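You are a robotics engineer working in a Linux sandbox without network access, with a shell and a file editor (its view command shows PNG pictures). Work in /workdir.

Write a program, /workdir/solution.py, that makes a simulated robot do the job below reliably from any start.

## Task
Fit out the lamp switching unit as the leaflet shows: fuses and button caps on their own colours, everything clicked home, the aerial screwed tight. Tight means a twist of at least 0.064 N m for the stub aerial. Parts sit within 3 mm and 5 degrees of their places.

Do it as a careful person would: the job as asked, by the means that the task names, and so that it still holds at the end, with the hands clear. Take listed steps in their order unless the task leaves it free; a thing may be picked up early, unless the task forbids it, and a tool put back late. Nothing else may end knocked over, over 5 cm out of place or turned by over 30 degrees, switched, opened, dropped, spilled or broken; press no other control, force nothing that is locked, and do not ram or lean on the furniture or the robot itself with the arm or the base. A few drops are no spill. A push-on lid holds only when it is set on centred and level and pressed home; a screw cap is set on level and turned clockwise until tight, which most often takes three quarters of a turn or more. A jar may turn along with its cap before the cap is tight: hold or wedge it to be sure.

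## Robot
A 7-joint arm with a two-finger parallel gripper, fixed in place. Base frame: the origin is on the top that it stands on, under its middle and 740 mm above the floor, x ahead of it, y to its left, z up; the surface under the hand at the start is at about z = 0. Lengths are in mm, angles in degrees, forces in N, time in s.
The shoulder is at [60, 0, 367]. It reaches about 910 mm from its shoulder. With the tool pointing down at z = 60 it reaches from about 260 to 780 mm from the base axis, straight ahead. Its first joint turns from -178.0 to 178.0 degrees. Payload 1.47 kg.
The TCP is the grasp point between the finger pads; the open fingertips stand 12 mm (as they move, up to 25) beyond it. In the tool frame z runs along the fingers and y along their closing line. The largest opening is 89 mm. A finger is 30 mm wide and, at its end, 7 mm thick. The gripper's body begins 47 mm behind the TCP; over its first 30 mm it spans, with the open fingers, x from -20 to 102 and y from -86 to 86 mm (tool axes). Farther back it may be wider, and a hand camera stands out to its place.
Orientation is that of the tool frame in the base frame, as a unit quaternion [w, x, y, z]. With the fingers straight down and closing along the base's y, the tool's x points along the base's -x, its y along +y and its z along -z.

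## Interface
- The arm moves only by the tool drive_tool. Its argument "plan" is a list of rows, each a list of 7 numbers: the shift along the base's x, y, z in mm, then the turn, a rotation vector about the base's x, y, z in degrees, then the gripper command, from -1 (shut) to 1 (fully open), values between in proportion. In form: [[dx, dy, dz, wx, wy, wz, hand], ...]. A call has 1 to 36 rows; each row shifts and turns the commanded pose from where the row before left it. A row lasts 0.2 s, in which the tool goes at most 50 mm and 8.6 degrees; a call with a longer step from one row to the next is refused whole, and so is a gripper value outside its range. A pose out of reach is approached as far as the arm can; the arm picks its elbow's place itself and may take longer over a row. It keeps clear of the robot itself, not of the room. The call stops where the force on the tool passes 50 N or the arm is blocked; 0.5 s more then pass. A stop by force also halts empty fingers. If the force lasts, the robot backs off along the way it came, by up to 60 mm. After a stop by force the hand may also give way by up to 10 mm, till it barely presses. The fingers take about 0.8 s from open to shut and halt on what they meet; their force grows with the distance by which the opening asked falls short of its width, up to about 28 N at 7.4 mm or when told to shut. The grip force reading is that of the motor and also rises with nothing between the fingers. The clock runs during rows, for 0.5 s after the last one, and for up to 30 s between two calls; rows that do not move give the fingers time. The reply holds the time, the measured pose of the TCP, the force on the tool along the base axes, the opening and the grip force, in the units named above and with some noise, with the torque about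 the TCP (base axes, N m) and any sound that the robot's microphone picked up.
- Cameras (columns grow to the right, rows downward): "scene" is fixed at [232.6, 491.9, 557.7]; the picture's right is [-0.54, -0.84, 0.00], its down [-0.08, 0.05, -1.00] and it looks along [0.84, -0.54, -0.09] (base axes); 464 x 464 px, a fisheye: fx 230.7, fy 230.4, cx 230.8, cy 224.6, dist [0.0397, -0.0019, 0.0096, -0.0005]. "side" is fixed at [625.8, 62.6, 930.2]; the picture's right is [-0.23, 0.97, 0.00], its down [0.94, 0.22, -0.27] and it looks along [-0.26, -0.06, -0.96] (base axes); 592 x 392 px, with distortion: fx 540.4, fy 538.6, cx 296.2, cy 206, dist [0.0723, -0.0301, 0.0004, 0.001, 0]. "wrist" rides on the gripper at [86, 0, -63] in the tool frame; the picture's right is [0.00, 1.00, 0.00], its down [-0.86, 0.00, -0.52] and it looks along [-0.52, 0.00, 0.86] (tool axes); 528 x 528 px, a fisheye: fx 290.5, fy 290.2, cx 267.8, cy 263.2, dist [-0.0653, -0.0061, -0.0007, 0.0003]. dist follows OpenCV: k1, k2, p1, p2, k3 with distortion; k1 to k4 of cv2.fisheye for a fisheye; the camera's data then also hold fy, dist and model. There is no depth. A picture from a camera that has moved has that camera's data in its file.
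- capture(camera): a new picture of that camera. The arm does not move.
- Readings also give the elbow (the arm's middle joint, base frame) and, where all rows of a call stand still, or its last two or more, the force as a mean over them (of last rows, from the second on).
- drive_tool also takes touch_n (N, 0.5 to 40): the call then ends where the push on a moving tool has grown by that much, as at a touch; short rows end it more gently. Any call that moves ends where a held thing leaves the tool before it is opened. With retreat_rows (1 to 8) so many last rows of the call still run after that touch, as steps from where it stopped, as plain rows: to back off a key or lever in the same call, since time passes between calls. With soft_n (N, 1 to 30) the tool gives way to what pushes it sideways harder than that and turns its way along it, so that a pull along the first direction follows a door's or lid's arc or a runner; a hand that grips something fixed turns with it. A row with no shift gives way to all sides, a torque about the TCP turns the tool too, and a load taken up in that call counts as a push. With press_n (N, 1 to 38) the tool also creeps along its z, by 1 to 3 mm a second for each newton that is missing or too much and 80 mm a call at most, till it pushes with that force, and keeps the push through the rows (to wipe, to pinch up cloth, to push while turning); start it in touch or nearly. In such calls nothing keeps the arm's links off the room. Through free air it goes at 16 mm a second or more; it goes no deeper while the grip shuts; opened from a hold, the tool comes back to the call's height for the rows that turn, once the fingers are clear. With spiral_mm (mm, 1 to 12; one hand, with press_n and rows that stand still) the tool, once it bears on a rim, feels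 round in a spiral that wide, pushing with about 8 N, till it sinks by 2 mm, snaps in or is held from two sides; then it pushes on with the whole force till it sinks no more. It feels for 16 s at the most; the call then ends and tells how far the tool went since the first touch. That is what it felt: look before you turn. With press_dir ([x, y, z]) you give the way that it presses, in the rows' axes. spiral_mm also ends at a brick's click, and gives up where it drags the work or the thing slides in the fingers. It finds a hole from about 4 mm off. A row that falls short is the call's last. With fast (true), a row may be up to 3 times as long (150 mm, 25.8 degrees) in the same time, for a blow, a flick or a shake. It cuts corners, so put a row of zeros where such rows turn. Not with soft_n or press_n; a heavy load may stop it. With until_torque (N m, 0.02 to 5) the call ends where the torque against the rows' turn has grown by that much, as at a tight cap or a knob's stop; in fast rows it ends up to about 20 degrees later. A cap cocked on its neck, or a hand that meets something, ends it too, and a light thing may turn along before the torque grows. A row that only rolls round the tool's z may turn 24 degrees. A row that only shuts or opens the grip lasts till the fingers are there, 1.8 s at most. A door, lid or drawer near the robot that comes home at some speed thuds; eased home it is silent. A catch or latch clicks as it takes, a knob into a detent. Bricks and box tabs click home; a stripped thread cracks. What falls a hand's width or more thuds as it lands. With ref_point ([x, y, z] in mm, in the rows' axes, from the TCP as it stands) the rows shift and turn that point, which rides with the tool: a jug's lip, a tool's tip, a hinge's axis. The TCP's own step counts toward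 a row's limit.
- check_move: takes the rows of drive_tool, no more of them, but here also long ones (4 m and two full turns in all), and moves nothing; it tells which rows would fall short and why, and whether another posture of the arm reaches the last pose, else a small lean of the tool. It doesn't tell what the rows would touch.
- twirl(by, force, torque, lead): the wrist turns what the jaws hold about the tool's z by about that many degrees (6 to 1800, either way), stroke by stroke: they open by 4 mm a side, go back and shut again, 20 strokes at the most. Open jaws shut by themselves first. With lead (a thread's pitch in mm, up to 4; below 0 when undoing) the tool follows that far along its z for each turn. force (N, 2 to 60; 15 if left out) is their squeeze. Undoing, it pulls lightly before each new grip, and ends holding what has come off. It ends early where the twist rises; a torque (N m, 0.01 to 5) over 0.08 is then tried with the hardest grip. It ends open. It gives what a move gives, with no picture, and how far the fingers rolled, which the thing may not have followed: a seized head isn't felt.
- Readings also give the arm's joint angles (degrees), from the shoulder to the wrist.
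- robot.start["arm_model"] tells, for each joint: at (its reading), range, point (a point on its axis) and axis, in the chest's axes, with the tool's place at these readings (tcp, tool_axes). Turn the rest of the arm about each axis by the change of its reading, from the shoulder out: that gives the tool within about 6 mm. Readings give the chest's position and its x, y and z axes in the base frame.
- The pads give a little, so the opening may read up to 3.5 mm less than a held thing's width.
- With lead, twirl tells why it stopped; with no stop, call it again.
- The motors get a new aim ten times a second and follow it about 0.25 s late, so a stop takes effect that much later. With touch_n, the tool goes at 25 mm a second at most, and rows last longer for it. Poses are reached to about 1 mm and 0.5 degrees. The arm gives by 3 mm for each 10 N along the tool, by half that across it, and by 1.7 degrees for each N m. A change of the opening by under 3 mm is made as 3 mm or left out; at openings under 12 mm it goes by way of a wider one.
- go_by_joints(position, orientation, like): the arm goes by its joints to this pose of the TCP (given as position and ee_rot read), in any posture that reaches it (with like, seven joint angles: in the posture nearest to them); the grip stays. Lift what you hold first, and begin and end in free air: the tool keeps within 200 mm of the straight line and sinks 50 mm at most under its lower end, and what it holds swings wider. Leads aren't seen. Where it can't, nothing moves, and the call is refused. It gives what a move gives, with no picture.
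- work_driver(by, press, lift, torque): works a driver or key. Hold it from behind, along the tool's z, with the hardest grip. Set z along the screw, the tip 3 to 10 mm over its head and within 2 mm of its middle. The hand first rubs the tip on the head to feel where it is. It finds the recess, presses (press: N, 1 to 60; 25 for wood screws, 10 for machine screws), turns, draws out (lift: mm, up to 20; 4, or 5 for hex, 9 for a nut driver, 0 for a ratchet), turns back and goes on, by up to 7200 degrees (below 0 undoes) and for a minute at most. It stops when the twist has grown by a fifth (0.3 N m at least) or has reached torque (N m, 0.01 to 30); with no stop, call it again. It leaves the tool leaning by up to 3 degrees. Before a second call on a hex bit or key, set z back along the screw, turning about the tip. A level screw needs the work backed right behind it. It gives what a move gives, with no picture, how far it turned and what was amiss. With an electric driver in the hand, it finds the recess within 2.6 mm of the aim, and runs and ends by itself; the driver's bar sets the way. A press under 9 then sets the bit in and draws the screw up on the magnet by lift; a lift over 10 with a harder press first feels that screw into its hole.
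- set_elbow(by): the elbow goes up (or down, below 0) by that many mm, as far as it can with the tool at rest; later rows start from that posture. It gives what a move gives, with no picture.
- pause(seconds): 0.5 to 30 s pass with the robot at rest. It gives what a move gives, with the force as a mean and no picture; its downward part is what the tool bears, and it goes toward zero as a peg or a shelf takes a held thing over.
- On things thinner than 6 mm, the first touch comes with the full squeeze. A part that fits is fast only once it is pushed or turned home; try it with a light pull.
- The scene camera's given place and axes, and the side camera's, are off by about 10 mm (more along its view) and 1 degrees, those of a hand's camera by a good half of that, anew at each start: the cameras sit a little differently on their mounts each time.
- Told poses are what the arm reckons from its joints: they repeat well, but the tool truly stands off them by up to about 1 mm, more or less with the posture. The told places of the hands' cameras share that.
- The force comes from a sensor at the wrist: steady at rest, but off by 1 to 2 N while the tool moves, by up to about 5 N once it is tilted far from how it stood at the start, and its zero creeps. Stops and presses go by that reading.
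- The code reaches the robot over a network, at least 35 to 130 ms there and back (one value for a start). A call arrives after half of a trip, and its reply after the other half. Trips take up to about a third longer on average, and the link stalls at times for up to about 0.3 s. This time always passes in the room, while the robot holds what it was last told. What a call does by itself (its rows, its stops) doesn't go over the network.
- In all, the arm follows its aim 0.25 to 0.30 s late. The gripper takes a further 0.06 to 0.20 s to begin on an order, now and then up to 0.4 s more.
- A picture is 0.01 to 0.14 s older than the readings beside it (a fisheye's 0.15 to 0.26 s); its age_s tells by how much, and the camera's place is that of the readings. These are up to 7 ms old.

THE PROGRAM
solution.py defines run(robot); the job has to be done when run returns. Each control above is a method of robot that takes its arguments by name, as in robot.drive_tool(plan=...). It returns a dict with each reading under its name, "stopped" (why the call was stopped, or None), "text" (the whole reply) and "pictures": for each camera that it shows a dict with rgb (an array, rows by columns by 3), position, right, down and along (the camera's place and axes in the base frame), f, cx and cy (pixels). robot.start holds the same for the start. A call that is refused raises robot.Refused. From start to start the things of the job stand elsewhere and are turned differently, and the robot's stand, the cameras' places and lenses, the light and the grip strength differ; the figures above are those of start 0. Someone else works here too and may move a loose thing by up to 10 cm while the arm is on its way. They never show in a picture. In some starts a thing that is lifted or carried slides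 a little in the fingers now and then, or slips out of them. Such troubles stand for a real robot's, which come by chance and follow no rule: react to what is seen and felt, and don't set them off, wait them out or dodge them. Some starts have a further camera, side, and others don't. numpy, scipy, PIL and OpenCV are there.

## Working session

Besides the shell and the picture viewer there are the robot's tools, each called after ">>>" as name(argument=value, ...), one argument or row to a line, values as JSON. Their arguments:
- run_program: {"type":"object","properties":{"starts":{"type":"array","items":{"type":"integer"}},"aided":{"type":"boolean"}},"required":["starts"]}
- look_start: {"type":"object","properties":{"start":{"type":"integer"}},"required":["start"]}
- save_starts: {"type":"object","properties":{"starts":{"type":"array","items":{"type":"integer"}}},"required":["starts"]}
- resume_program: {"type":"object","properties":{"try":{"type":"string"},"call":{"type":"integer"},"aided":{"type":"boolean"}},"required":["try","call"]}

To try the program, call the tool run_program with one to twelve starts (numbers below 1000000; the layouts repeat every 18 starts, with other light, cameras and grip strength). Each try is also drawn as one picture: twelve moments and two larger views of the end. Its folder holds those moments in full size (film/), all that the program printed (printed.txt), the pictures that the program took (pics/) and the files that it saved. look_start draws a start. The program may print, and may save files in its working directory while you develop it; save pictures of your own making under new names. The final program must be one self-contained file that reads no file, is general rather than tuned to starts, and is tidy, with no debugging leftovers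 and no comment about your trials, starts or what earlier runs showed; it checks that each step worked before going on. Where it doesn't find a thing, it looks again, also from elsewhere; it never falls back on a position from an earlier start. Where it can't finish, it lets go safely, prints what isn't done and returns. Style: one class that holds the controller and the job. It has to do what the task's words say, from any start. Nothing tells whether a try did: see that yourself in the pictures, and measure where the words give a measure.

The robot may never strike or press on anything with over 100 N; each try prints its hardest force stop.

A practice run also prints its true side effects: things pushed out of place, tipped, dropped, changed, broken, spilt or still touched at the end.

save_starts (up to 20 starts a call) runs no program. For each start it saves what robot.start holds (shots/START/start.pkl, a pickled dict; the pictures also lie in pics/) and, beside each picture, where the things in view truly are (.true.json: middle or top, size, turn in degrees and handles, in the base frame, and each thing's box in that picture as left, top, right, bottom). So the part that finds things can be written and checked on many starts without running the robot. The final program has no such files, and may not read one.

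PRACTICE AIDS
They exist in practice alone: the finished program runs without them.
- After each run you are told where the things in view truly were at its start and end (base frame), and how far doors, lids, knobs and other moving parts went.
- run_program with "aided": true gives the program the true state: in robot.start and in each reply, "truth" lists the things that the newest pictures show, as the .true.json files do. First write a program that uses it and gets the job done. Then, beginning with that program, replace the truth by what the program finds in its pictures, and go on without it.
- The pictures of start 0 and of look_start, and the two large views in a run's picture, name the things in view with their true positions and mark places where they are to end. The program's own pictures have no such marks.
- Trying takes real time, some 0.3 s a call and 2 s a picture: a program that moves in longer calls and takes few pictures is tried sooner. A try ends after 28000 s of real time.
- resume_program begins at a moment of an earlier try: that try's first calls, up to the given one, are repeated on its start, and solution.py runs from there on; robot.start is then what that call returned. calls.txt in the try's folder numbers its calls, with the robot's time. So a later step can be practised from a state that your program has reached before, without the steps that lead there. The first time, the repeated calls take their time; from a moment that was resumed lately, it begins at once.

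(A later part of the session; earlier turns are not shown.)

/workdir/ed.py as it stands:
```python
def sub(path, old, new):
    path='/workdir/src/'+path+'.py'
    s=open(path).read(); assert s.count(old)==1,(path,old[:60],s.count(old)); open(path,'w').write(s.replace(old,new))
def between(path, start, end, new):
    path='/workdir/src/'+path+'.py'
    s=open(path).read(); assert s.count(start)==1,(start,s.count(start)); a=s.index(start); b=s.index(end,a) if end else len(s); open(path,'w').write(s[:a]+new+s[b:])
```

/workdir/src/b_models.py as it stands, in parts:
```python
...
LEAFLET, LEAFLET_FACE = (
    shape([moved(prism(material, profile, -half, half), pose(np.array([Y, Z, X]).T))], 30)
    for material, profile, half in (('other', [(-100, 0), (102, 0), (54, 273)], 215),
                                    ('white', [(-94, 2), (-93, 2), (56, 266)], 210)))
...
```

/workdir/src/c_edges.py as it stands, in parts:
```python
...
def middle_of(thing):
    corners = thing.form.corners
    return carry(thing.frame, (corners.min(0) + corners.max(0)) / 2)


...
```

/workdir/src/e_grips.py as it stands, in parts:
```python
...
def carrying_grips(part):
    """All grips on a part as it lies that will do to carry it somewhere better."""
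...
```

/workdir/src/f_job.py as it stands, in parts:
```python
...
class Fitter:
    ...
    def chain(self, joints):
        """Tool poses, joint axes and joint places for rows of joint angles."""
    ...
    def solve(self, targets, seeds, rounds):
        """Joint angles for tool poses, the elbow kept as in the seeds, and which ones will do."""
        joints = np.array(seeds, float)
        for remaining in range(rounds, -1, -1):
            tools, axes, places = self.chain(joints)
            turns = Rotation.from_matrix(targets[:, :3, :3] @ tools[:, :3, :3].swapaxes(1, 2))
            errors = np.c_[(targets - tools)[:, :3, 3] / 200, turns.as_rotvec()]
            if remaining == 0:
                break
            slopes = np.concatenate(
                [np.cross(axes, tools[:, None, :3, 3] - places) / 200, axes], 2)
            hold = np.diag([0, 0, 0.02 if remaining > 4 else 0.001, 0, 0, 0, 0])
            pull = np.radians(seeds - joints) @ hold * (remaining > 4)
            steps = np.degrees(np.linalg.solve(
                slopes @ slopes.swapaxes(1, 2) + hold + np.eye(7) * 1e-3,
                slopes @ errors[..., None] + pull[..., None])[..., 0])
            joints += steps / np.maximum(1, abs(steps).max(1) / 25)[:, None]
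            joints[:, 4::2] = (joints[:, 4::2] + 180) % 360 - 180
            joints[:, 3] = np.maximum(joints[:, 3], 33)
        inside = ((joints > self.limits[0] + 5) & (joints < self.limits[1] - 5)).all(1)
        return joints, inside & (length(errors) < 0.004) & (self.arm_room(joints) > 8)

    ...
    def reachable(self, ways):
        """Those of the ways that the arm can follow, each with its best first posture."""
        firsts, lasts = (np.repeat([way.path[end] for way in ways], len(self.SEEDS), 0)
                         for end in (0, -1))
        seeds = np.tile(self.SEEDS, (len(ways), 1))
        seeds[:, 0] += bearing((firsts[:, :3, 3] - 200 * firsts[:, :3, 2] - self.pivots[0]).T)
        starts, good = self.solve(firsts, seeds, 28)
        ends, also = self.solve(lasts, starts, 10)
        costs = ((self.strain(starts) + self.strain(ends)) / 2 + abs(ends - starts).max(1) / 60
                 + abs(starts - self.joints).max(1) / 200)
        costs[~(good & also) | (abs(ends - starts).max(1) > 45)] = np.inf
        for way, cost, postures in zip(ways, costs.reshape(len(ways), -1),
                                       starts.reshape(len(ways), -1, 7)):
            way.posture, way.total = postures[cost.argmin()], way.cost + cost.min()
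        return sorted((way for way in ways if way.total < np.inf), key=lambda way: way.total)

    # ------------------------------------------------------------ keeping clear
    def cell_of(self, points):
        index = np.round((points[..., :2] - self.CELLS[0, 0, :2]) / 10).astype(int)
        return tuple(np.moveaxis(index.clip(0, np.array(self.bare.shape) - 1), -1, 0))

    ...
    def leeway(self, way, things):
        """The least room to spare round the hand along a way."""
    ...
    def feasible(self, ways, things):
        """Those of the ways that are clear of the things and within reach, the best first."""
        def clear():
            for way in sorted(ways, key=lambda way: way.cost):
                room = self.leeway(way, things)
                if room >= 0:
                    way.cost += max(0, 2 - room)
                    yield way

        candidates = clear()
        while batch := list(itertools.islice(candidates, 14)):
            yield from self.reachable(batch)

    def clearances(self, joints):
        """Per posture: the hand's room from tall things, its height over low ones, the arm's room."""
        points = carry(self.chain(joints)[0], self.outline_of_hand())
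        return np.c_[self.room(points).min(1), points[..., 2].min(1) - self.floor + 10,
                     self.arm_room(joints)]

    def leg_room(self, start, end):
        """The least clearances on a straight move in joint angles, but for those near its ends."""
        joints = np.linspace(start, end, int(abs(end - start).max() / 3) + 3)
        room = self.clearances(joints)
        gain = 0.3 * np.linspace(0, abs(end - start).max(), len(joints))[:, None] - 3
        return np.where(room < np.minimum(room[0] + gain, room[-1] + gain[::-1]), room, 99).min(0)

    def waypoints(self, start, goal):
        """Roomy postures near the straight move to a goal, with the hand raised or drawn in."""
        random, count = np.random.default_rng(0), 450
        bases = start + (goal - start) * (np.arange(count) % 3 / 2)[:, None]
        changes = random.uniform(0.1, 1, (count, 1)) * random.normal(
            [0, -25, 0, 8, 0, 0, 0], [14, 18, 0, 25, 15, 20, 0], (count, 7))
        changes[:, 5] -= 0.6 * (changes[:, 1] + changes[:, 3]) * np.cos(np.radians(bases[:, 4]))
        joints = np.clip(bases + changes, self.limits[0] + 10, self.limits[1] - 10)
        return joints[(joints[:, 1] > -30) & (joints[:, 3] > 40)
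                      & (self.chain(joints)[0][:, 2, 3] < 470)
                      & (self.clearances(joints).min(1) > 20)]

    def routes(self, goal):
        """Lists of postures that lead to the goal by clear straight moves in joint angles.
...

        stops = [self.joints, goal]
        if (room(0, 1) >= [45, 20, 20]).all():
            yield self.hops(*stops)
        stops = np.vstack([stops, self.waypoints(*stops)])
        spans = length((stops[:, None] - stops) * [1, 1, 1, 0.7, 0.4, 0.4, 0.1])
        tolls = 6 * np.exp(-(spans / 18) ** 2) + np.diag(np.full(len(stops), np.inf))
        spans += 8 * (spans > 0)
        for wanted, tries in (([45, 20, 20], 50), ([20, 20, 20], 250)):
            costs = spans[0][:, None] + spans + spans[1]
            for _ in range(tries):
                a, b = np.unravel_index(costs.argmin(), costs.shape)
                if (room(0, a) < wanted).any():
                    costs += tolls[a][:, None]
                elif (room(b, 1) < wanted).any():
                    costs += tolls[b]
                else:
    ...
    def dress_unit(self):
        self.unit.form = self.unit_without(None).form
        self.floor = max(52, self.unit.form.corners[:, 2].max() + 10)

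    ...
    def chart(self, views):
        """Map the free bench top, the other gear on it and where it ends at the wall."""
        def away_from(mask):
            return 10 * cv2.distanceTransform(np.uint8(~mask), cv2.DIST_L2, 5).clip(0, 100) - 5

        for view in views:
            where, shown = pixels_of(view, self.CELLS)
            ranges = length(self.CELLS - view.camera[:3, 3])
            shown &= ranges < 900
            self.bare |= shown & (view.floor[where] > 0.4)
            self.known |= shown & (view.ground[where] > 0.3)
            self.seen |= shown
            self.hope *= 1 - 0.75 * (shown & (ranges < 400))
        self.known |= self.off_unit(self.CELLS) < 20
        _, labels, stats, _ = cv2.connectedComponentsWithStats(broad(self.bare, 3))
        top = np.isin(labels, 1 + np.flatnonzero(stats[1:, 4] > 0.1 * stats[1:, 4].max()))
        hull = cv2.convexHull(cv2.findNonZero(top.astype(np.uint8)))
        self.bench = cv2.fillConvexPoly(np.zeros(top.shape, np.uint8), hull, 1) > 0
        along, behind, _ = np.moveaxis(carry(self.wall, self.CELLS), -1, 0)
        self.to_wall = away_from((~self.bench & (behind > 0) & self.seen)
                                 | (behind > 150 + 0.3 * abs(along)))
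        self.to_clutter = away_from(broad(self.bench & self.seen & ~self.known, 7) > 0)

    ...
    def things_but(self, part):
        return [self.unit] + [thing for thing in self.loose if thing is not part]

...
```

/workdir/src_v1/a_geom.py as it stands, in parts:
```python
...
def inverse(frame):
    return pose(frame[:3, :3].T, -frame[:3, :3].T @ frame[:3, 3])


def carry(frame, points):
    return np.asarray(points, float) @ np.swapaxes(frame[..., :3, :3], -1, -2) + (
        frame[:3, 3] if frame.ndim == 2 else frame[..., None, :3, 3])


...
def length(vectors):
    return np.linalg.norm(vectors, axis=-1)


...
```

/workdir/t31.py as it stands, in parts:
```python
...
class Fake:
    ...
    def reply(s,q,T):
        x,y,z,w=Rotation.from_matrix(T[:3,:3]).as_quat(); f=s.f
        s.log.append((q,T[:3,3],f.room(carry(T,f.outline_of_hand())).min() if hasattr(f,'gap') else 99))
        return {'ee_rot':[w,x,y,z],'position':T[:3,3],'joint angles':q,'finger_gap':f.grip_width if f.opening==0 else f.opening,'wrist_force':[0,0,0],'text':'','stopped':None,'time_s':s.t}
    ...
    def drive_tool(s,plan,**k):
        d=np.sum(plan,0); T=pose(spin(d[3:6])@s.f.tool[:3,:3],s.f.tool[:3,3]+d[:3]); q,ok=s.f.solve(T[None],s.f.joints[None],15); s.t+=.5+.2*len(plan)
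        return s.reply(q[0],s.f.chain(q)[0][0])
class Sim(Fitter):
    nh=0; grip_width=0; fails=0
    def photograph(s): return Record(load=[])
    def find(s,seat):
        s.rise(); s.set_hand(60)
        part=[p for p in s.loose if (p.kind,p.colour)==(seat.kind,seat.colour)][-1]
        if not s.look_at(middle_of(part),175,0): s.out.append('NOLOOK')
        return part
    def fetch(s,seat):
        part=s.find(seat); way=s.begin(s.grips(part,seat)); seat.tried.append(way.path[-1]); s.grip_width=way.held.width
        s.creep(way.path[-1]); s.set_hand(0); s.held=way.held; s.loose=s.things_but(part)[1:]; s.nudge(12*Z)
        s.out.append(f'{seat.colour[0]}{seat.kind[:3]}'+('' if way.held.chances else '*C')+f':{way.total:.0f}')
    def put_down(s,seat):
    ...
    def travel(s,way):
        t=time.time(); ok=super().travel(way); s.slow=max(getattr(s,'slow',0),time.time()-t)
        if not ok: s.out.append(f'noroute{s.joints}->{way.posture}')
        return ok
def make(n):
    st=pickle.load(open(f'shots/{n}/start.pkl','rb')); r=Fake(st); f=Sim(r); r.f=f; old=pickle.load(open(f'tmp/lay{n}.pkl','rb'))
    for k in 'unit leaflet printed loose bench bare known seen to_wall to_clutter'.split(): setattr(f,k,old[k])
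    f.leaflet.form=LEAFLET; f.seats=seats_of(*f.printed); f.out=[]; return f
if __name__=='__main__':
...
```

```bash
cd /workdir; python - <<'E'
s=open('t31.py').read()
s=s.replace("        return s.reply(q[0],s.f.chain(q)[0][0])","        if length((s.f.chain(q)[0][0]-T)[:3,3])>2 or (q[0]<s.f.limits[0]).any() or (q[0]>s.f.limits[1]).any(): s.f.out.append(f'SHORT{s.f.joints}{d[:3]}'); q=s.f.joints[None]\n        return s.reply(q[0],s.f.chain(q)[0][0])")
s=s.replace("    nh=0; grip","    PATIENCE=900; nh=0; grip").replace("        if not ok: s.out.append","        if not ok: s.robot.t+=40; s.out.append").replace("f':{way.total:.0f}')","f':{way.total:.0f}'+(f'{way.posture}{middle_of(part)}' if way.total>9 else ''))")
open('t31.py','w').write(s)
E
export OMP_NUM_THREADS=1 OPENBLAS_NUM_THREADS=1; time (timeout 550 python t31.py 2 16 0 1 3 4 5 6 7 > tmp/o1 2>&1 &  timeout 550 python t31.py 14 8 9 10 11 12 13 15 17 > tmp/o2 2>&1; wait); cat tmp/o1 tmp/o2 | uniq -c | cut -c1-520
```

```text
      1 2 cpu41 slow0.6 sim452 hops128 J2min-113 zmax350 room9 pfus*C:1 pfus:6 rfus*C:1 rfus:7 yfus*C:2 yfus:7 bcap:3 wcap:3 ocap:2 brel:4 brel:6 SHORT[ 83.  47. -45. 162. -52.  20. 174.][ 0.  0. 49.] brel*C:20[  62.  -69. -115.  168.   82.   -5.  168.][353.  97.  10.] SHORT[  54. -113. -129.  159.   64.  -41.  160.][ 0.  0. 49.] brel:1 rrad:3 baer:3
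      1 Not done: the red fuse is not fitted
      1 Not done: the yellow fuse is not fitted
      1 Not done: the blue cap is not fitted
      1 Not done: the white cap is not fitted
      1 Not done: the orange cap is not fitted
      3 Not done: the blue relay is not fitted
      1 Not done: the red radio is not fitted
      1 Not done: the brass aerial is not fitted
      1 16 cpu41 slow3.0 sim923 hops29 J2min-17 zmax325 room-55 noroute[  73.  -17.   -0.  135.    0.   62. -147.]->[ -28.   15.    0.  127.   -0.   38. -150.] noroute[  73.  -17.   -0.  135.    0.   62. -147.]->[ -35.   35.   -0.   91.    8.   72. -161.] noroute[  73.  -17.   -0.  135.    0.   62. -147.]->[ -38.   31.   -0.  100.   17.   63. -139.] noroute[  73.  -17.   -0.  135.    0.   62. -147.]->[ -26.   18.   -0.  122.   -0.   40. -118.] NOLOOK noroute[  73.  -17.   -0.  135.    0.   62. -147.]->[ -38.   21. 
      1 0 cpu28 slow0.4 sim404 hops94 J2min-22 zmax374 room18 pfus:4 rfus*C:1 rfus:3 yfus*C:1 yfus:3 bcap:2 wcap:3 ocap:2 brel:2 brel:4 brel*C:3 brel:3 rrad*C:-1 rrad:3 baer:2
      1 1 cpu36 slow0.4 sim455 hops110 J2min-4 zmax430 room9 pfus*C:1 pfus:4 rfus*C:4 rfus:4 yfus*C:4 yfus:4 bcap:1 wcap:1 ocap:1 brel*C:3 brel:3 brel*C:-0 brel:1 brel*C:3 brel:1 rrad:7 baer:3
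      1 3 cpu34 slow0.8 sim432 hops113 J2min-12 zmax457 room6 pfus*C:7 pfus:5 rfus:4 yfus*C:1 yfus:4 bcap:2 wcap:1 ocap:2 brel:5 brel*C:2 brel:3 brel:6 rrad:5 baer*C:0 baer:3
      1 4 cpu44 slow2.3 sim679 hops139 J2min-16 zmax333 room1 pfus:7 rfus:7 yfus*C:1 yfus:5 bcap:2 wcap:6 ocap:3 brel*C:4 noroute[  -3.    3.   25.  160. -161.    7.  -17.]->[-29.  49.   0. 100. -76.  70. 147.] noroute[  -3.    3.   25.  160. -161.    7.  -17.]->[ -75.   57.   -0.   83.   63.   81. -142.] noroute[  -3.    3.   25.  160. -161.    7.  -17.]->[-29.  72.  -0.  56. -52.  97. 137.] noroute[  -3.    3.   25.  160. -161.    7.  -17.]->[ -72.   42.    0.  114.   95.   61. -153.] noroute[  -3.    3.   25.  1
      1 purple fuse: the arm has no clear way to it
      1 Not done: the purple fuse is not fitted
      1 Not done: the red fuse is not fitted
      1 Not done: the yellow fuse is not fitted
      1 Not done: the blue cap is not fitted
      1 Not done: the white cap is not fitted
      1 Not done: the orange cap is not fitted
      3 Not done: the blue relay is not fitted
      1 Not done: the red radio is not fitted
      1 Not done: the brass aerial is not fitted
      1 5 cpu52 slow2.9 sim1102 hops5 J2min-17 zmax325 room37 noroute[  73.  -17.    0.  135.    0.   62. -147.]->[ -63.   -0.   -0.  147.    0.   33. -154.] noroute[  73.  -17.    0.  135.    0.   62. -147.]->[ -73.   16.    0.  122.   17.   57. -145.] noroute[  73.  -17.    0.  135.    0.   62. -147.]->[ -60.    3.   -0.  143.    0.   34. -121.] noroute[  73.  -17.    0.  135.    0.   62. -147.]->[ -69.   20.   -0.  116.    7.   63. -165.] NOLOOK noroute[  73.  -17.    0.  135.    0.   62. -147.]->[ -74.    8.   
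      1 6 cpu26 slow0.5 sim429 hops112 J2min-21 zmax425 room4 pfus*C:1 pfus:4 rfus*C:4 rfus:4 yfus*C:1 yfus:4 bcap:1 wcap:1 ocap:1 brel:4 brel:3 brel:3 rrad:3 baer*C:1 baer:2
      1 7 cpu33 slow0.9 sim488 hops140 J2min-21 zmax435 room9 pfus*C:3 pfus:3 rfus*C:6 rfus:3 yfus*C:2 yfus:4 bcap:1 wcap:3 ocap:2 brel:3 brel*C:2 brel:3 brel:3 rrad:4 baer*C:1 baer:3
      1 14 cpu35 slow0.6 sim406 hops105 J2min-15 zmax396 room11 pfus:5 rfus*C:10[ 72.  25. -50. 154.  16.  61. 159.][153.  -0.   3.] rfus:5 yfus*C:3 yfus:5 bcap:1 wcap:1 ocap:3 brel*C:0 brel:1 brel:3 brel:3 rrad:6 baer:4
      1 8 cpu37 slow1.2 sim457 hops124 J2min-12 zmax404 room7 pfus:4 rfus*C:1 rfus:5 yfus*C:3 yfus:5 bcap:2 wcap:2 ocap:2 brel*C:0 brel:1 brel:4 brel*C:2 brel:3 rrad:4 baer*C:2 baer:4
      1 9 cpu36 slow0.9 sim447 hops124 J2min-19 zmax451 room11 pfus*C:1 pfus:4 rfus*C:7 rfus:4 yfus*C:1 yfus:4 bcap:2 wcap:1 ocap:2 brel:4 brel:4 brel:3 rrad:7 baer*C:3 baer:3
      1 10 cpu25 slow0.4 sim427 hops109 J2min-12 zmax460 room9 pfus*C:1 pfus:5 rfus*C:2 rfus:5 yfus*C:3 yfus:4 bcap:2 wcap:3 ocap:2 brel:5 brel:4 brel*C:2 brel:3 rrad:3 baer:3
      1 11 cpu37 slow0.5 sim442 hops98 J2min-17 zmax393 room11 pfus*C:2 pfus:3 rfus*C:2 rfus:3 yfus:5 bcap:1 wcap:1 ocap:2 brel*C:0 brel:2 brel*C:-0 brel:2 brel*C:2 brel:1 rrad:3 baer*C:1 baer:2
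      1 12 cpu21 slow0.4 sim401 hops104 J2min-15 zmax413 room-5 pfus*C:1 pfus:4 rfus:5 yfus*C:1 yfus:4 bcap:1 wcap:5 ocap:1 brel*C:2 brel:3 brel:6 brel:5 rrad:2 baer:3
      1 13 cpu24 slow0.3 sim395 hops96 J2min-17 zmax308 room6 pfus*C:1 pfus:4 rfus:3 yfus*C:4 yfus:4 bcap:3 wcap:1 ocap:2 brel:5 brel:4 brel:4 rrad:3 baer*C:2 baer:3
      1 15 cpu28 slow0.6 sim409 hops109 J2min-17 zmax391 room24 pfus:3 rfus*C:1 rfus:4 yfus*C:4 yfus:4 bcap:2 wcap:4 ocap:3 brel:6 brel*C:1 brel:1 brel:4 rrad:3 baer:3
      1 17 cpu23 slow0.7 sim411 hops104 J2min-9 zmax404 room28 pfus*C:5 pfus:4 rfus*C:1 rfus:4 yfus:3 bcap:2 wcap:1 ocap:1 brel:3 brel:3 brel:3 rrad:3 baer*C:1 baer:3
real	5m35.661s
user	9m37.400s
sys	0m17.328s
```

```bash
cd /workdir; cat > t33.py <<'E'
from t31 import *
def case(n,a,b,floor=53,gap=21):
    f=make(n); f.dress_unit(); f.floor=floor; f.joints=np.array(a,float); f.tool=f.chain(f.joints[None])[0][0]; f.gap=gap; b=np.array(b,float)
    print(n,'ends',f.clearances(np.array([f.joints,b])),f.tool[:3,3],f.tool[:3,2]*100)
    print(' direct',f.clearances(np.linspace(f.joints,b,12)).T)
    W=f.waypoints(f.joints,b); print(' vias',len(W))
    A=np.array([f.leg_room(f.joints,w) for w in W]); B=np.array([f.leg_room(w,b) for w in W])
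    print(' from start ok',(A>=20).mean(0)*100,(A>=20).all(1).sum(),' to goal ok',(B>=20).mean(0)*100,(B>=20).all(1).sum())
    t=time.time(); r=next(f.routes(b),None); print(' route',r and np.array(r),time.time()-t)
case(5,[73,-17,0,135,0,62,-147],[-63,0,0,147,0,33,-154],130,89)
case(16,[73,-17,0,135,0,62,-147],[-28,15,0,127,0,38,-150],130,89)
case(4,[-3,3,25,160,-161,7,-17],[-29,49,0,100,-76,70,147],53,28)
f=make(2); f.dress_unit()
part=[p for p in f.loose if length(middle_of(p)[:2]-(353,97))<9][0]
print(carry(inverse(f.leaflet.frame),middle_of(part)), f.to_wall[f.cell_of(middle_of(part))], part.frame[:3,:3]*100)
W=carrying_grips(part); C=[w for w in W if f.leeway(w,f.things_but(part))>=0]; print(len(W),len(C))
R=f.reachable(C); print(len(R))
for w in R[:6]: print(w.total,w.cost,w.posture,w.path[-1][:3,2]*100)
print([ (round(w.total),w.posture) for w in itertools.islice(f.feasible(carrying_grips(part),f.things_but(part)),4)])
E
python t33.py; grep '^4 ' tmp/o1 | cut -c500-1500
```

```text
5 ends [[ 29. 192.  51.]
 [132.  36. 100.]] [171. 363. 323.] [  -0.   -0. -100.]
 direct [[ 29. -35. -55. -55.  -5.  75.  65.  20.  -7.  18.  72. 132.]
 [192. 177. 162. 148. 133. 119. 105.  91.  77.  63.  50.  36.]
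 [ 51. -23. -87. -47.  23.  87.  86.  29.  61.  99. 102. 100.]]
 vias 225
 from start ok [ 21. 100.  21.] 47  to goal ok [ 43. 100.  78.] 97
 route None 1.6529500484466553
16 ends [[-55. 192. -93.]
 [126.  36. 134.]] [171. 363. 324.] [   0.    0. -100.]
 direct [[-55. -55. -19.  43.  57.  57.  44.  17.  -4.  28.  74. 126.]
 [192. 180. 168. 156. 143. 129. 115. 100.  84.  69.  52.  36.]
 [-93. -57.  -5.  49.  69.  75.  63.  47.  76. 115. 128. 134.]]
 vias 215
 from start ok [  0. 100. 100.] 0  to goal ok [ 67. 100. 100.] 145
 route None 1.1411333084106445
4 ends [[ 23.  27.  48.]
 [157.  40.  91.]] [309. 123.  98.] [ 38.  13. -91.]
 direct [[ 23. -25. -54. -65. -62. -49. -32.   2.  40.  75. 117. 157.]
 [ 27.  30.  34.  39.  43.  47.  46.  44.  42.  40.  40.  40.]
 [ 48.  54.  27.   7.  -2.  -3.   7.  24.  31.  45.  66.  91.]]
 vias 185
 from start ok [12. 99. 59.] 22  to goal ok [ 76. 100.  85.] 141
 route None 1.7719261646270752
[-273. -137.   10.] 310.96893 [[ 77.  -0. -64.]
 [-64.  -0. -77.]
 [ -0. 100.  -0.]]
2364 2110
1734
1.593900096252287 -0.404359642080413 [ 18.   3.   0. 163. 115.  14.  34.] [ 26.  31. -91.]
1.601151056742671 -0.4161320764936087 [ 18.   2.   0. 163. 115.  14.  34.] [ 26.  31. -91.]
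1.619303729518361 -0.39267009073317527 [ 17.   2.   0. 164. 115.  14.  34.] [ 26.  31. -91.]
1.625351257449981 0.6866162953848851 [ 22.  11.   0. 150. -11.  31. -18.] [-13. -16. -98.]
1.6298598494424992 0.6782536438134272 [ 22.  11.  -0. 150. -11.  31. -18.] [-13. -16. -98.]
1.6302164468645128 0.6853813233724635 [ 22.  10.   0. 150. -11.  31. -18.] [-13. -16. -98.]
[(20, array([  58.,  -81., -115.,  163.,   97.,  -16.,  148.])), (20, array([  55.,  -86., -115.,  163.,   94.,  -22.,  149.])), (21, array([  62.,  -69., -115.,  168.,   82.,   -5.,  168.])), (4, array([-89.,  31.,  50., 168.,  96.,  37., 168.]))]
  3.   25.  160. -161.    7.  -17.]->[ -35.   37.   -0.  123. -115.   56.  160.] brel:2 brel*C:3 brel:1 brel:3 rrad:6 baer*C:1 baer:2
```

```bash
cd /workdir; python - <<'E'
from ed import *
J='f_job'
sub(J,"""        candidates = clear()
        while batch := list(itertools.islice(candidates, 14)):
            yield from self.reachable(batch)
""","""        candidates, waiting, allowance = clear(), [], 3
        while batch := list(itertools.islice(candidates, 14)):
            waiting = sorted(waiting + self.reachable(batch), key=lambda way: way.total)
            allowance += 0.5
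            while waiting and waiting[0].total < batch[-1].cost + allowance:
                yield waiting.pop(0)
        yield from waiting
""")
sub(J,"""        return sorted((way for way in ways if way.total < np.inf), key=lambda way: way.total)
""","""        return [way for way in ways if way.total < np.inf]
""")
sub(J,"""        return joints, inside & (length""","""        inside &= (joints[:, 1] > -35) & (abs(joints[:, 2]) < 70)
        return joints, inside & (length""")
sub(J,"""        bases = start + (goal - start) * (np.arange(count) % 3 / 2)[:, None]
""","""        shares = random.integers(0, 3, (count, 3))[:, [0, 1, 0, 1, 2, 2, 2]] / 2
        bases = start + (goal - start) * shares
""")
sub(J,"[14, 18, 0, 25, 15, 20, 0]","[20, 18, 0, 25, 15, 20, 0]")
sub(J,"(([45, 20, 20], 50), ([20, 20, 20], 250))","(([45, 20, 20], 50), ([20, 20, 20], 200), ([10, 16, 8], 150))")
sub(J,"""        self.to_wall = away_from((~self.bench & (behind > 0) & self.seen)
                                 | (behind > 150 + 0.3 * abs(along)))
""","""        wall = (~self.bench & (behind > 0) & self.seen) | (behind > 150 + 0.3 * abs(along))
        self.to_wall = away_from(wall & (length(self.CELLS) > 510))
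""")
s=open('t31.py').read()
s=s.replace("    f.leaflet.form=LEAFLET;","    f.to_wall=10*cv2.distanceTransform(np.uint8(~((f.to_wall<0)&(length(f.CELLS)>510))),cv2.DIST_L2,5).clip(0,100)-5\n    f.leaflet.form=LEAFLET;")
open('t31.py','w').write(s)
E
export OMP_NUM_THREADS=1 OPENBLAS_NUM_THREADS=1; time (timeout 550 python t31.py 2 16 0 1 3 4 5 6 7 > tmp/o1 2>&1 &  timeout 550 python t31.py 14 8 9 10 11 12 13 15 17 > tmp/o2 2>&1; wait); cat tmp/o1 tmp/o2 | uniq -c | cut -c1-420
```

```text
      1 2 cpu30 slow0.6 sim451 hops123 J2min-18 zmax262 room9 pfus*C:1 pfus:6 rfus*C:1 rfus:7 yfus*C:2 yfus:7 bcap:3 wcap:3 ocap:2 brel:4 brel:6 SHORT[ 83.  47. -45. 162. -52.  20. 174.][ 0.  0. 49.] brel*C:2 brel:1 rrad:3 baer:3
      1 16 cpu39 slow0.7 sim447 hops112 J2min-30 zmax449 room19 pfus*C:1 pfus:4 rfus*C:1 rfus:4 yfus:4 bcap:2 wcap:1 ocap:3 brel:4 brel*C:2 brel:3 brel*C:-0 brel:1 rrad:7 baer*C:1 baer:3
      1 0 cpu26 slow0.3 sim401 hops93 J2min-22 zmax341 room18 pfus:4 rfus*C:1 rfus:3 yfus*C:1 yfus:3 bcap:2 wcap:3 ocap:2 brel:2 brel:4 brel*C:3 brel:3 rrad*C:-1 rrad:3 baer:2
      1 1 cpu37 slow0.5 sim458 hops111 J2min-7 zmax468 room9 pfus*C:1 pfus:4 rfus*C:4 rfus:4 yfus*C:4 yfus:4 bcap:1 wcap:1 ocap:1 brel*C:3 brel:3 brel*C:-0 brel:1 brel*C:3 brel:1 rrad:7 baer:3
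      1 3 cpu35 slow1.1 sim425 hops110 J2min-20 zmax324 room6 pfus*C:7 pfus:5 rfus:4 yfus*C:1 yfus:4 bcap:2 wcap:1 ocap:2 brel:5 brel*C:2 brel:3 brel:6 rrad:5 baer*C:0 baer:3
      1 4 cpu43 slow1.7 sim621 hops126 J2min-17 zmax442 room11 pfus:7 rfus:7 yfus*C:1 yfus:5 bcap:2 wcap:6 ocap:3 brel*C:4 noroute[  -3.    3.   25.  160. -161.    7.  -17.]->[-29.  49.   0. 100. -76.  70. 147.] noroute[  -3.    3.   25.  160. -161.    7.  -17.]->[ -75.   57.   -0.   83.   63.   81. -142.] noroute[  -3.    3.   25.  160. -161.    7.  -17.]->[-29.  72.  -0.  56. -52.  97. 137.] noroute[  -3.    3.   2
      1 5 cpu29 slow0.6 sim405 hops101 J2min-30 zmax401 room21 pfus:4 rfus*C:6 rfus:4 yfus*C:1 yfus:4 bcap:2 wcap:1 ocap:3 brel:4 brel*C:2 brel:4 brel*C:-1 brel:1 rrad:3 baer:3
      1 6 cpu28 slow0.5 sim433 hops115 J2min-21 zmax430 room4 pfus*C:1 pfus:4 rfus*C:4 rfus:4 yfus*C:1 yfus:4 bcap:1 wcap:1 ocap:1 brel:4 brel:3 brel:3 rrad:3 baer*C:1 baer:2
      1 7 cpu35 slow1.3 sim490 hops141 J2min-21 zmax443 room9 pfus*C:3 pfus:3 rfus*C:6 rfus:3 yfus*C:2 yfus:4 bcap:1 wcap:3 ocap:2 brel:3 brel*C:2 brel:3 brel:3 rrad:4 baer*C:1 baer:3
      1 14 cpu26 slow0.5 sim410 hops107 J2min-15 zmax418 room11 pfus:5 rfus*C:10[ 72.  25. -50. 154.  16.  61. 159.][153.  -0.   3.] rfus:5 yfus*C:3 yfus:5 bcap:1 wcap:1 ocap:3 brel*C:0 brel:1 brel:3 brel:3 rrad:6 baer:4
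      1 8 cpu37 slow1.2 sim446 hops117 J2min-23 zmax436 room7 pfus:4 rfus*C:1 rfus:5 yfus*C:3 yfus:5 bcap:2 wcap:2 ocap:2 brel*C:0 brel:1 brel:4 brel*C:2 brel:3 rrad:4 baer*C:2 baer:4
      1 9 cpu32 slow1.2 sim444 hops122 J2min-21 zmax409 room11 pfus*C:1 pfus:4 rfus*C:7 rfus:4 yfus*C:1 yfus:4 bcap:2 wcap:1 ocap:2 brel:4 brel:4 brel:3 rrad:7 baer*C:3 baer:3
      1 10 cpu26 slow0.6 sim428 hops109 J2min-12 zmax446 room9 pfus*C:1 pfus:5 rfus*C:2 rfus:5 yfus*C:3 yfus:4 bcap:2 wcap:3 ocap:2 brel:5 brel:4 brel*C:2 brel:3 rrad:3 baer:3
      1 11 cpu37 slow0.4 sim443 hops99 J2min-17 zmax423 room11 pfus*C:2 pfus:3 rfus*C:2 rfus:3 yfus:5 bcap:1 wcap:1 ocap:2 brel*C:0 brel:2 brel*C:-0 brel:2 brel*C:2 brel:1 rrad:3 baer*C:1 baer:2
      1 12 cpu22 slow0.4 sim394 hops98 J2min-26 zmax304 room16 pfus*C:1 pfus:4 rfus:5 yfus*C:1 yfus:4 bcap:1 wcap:5 ocap:1 brel*C:2 brel:3 brel:6 brel:5 rrad:2 baer:3
      1 13 cpu24 slow0.4 sim399 hops100 J2min-15 zmax396 room6 pfus*C:1 pfus:4 rfus:3 yfus*C:4 yfus:4 bcap:3 wcap:1 ocap:2 brel:5 brel:4 brel:4 rrad:3 baer*C:2 baer:3
      1 15 cpu29 slow0.9 sim406 hops105 J2min-17 zmax382 room35 pfus:3 rfus*C:1 rfus:4 yfus*C:4 yfus:4 bcap:2 wcap:4 ocap:3 brel:6 brel*C:1 brel:1 brel:4 rrad:3 baer:3
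      1 17 cpu28 slow1.6 sim410 hops103 J2min-13 zmax326 room22 pfus*C:5 pfus:4 rfus*C:1 rfus:4 yfus:3 bcap:2 wcap:1 ocap:1 brel:3 brel:3 brel:3 rrad:3 baer*C:1 baer:3
real	5m2.186s
user	9m0.566s
sys	0m16.781s
```

```bash
cd /workdir; ls; wc -l src/*.py; cat build.sh
```

```text
__pycache__
build.sh
data.py
ed.py
final.py
fitlib.py
geo.py
kin.py
lg.sh
lib.py
m1.py
m2.py
m3.py
m4.py
pics
runs
shots
show.py
solution.py
src
src_v1
start0
t1.py
t10.py
t11.py
t12.py
t13.py
t14.py
t15.py
t16.py
t17.py
t18.py
t19.py
t2.py
t20.py
t21.py
t22.py
t23.py
t24.py
t25.py
t26.py
t27.py
t28.py
t29.py
t3.py
t30.py
t31.py
t32.py
t33.py
t4.py
t5.py
t6.py
t7.py
t8.py
t9.py
tmp
tools.py
x1.py
xlib.py
xlib2.py
   194 src/a_geom.py
   140 src/b_models.py
   182 src/c_edges.py
   323 src/d_find.py
   163 src/dev_arm.py
    39 src/dev_gather.py
    39 src/dev_hops.py
    30 src/dev_hops2.py
    17 src/dev_spiral.py
   117 src/dev_tail.py
   173 src/e_grips.py
   970 src/f_job.py
  2387 total
#!/bin/sh
# build.sh [tail]  -> solution.py
cd /workdir
cat src/a_geom.py src/b_models.py src/c_edges.py src/d_find.py src/e_grips.py src/f_job.py > final.py
cat final.py $1 > solution.py
python -m py_compile solution.py
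```

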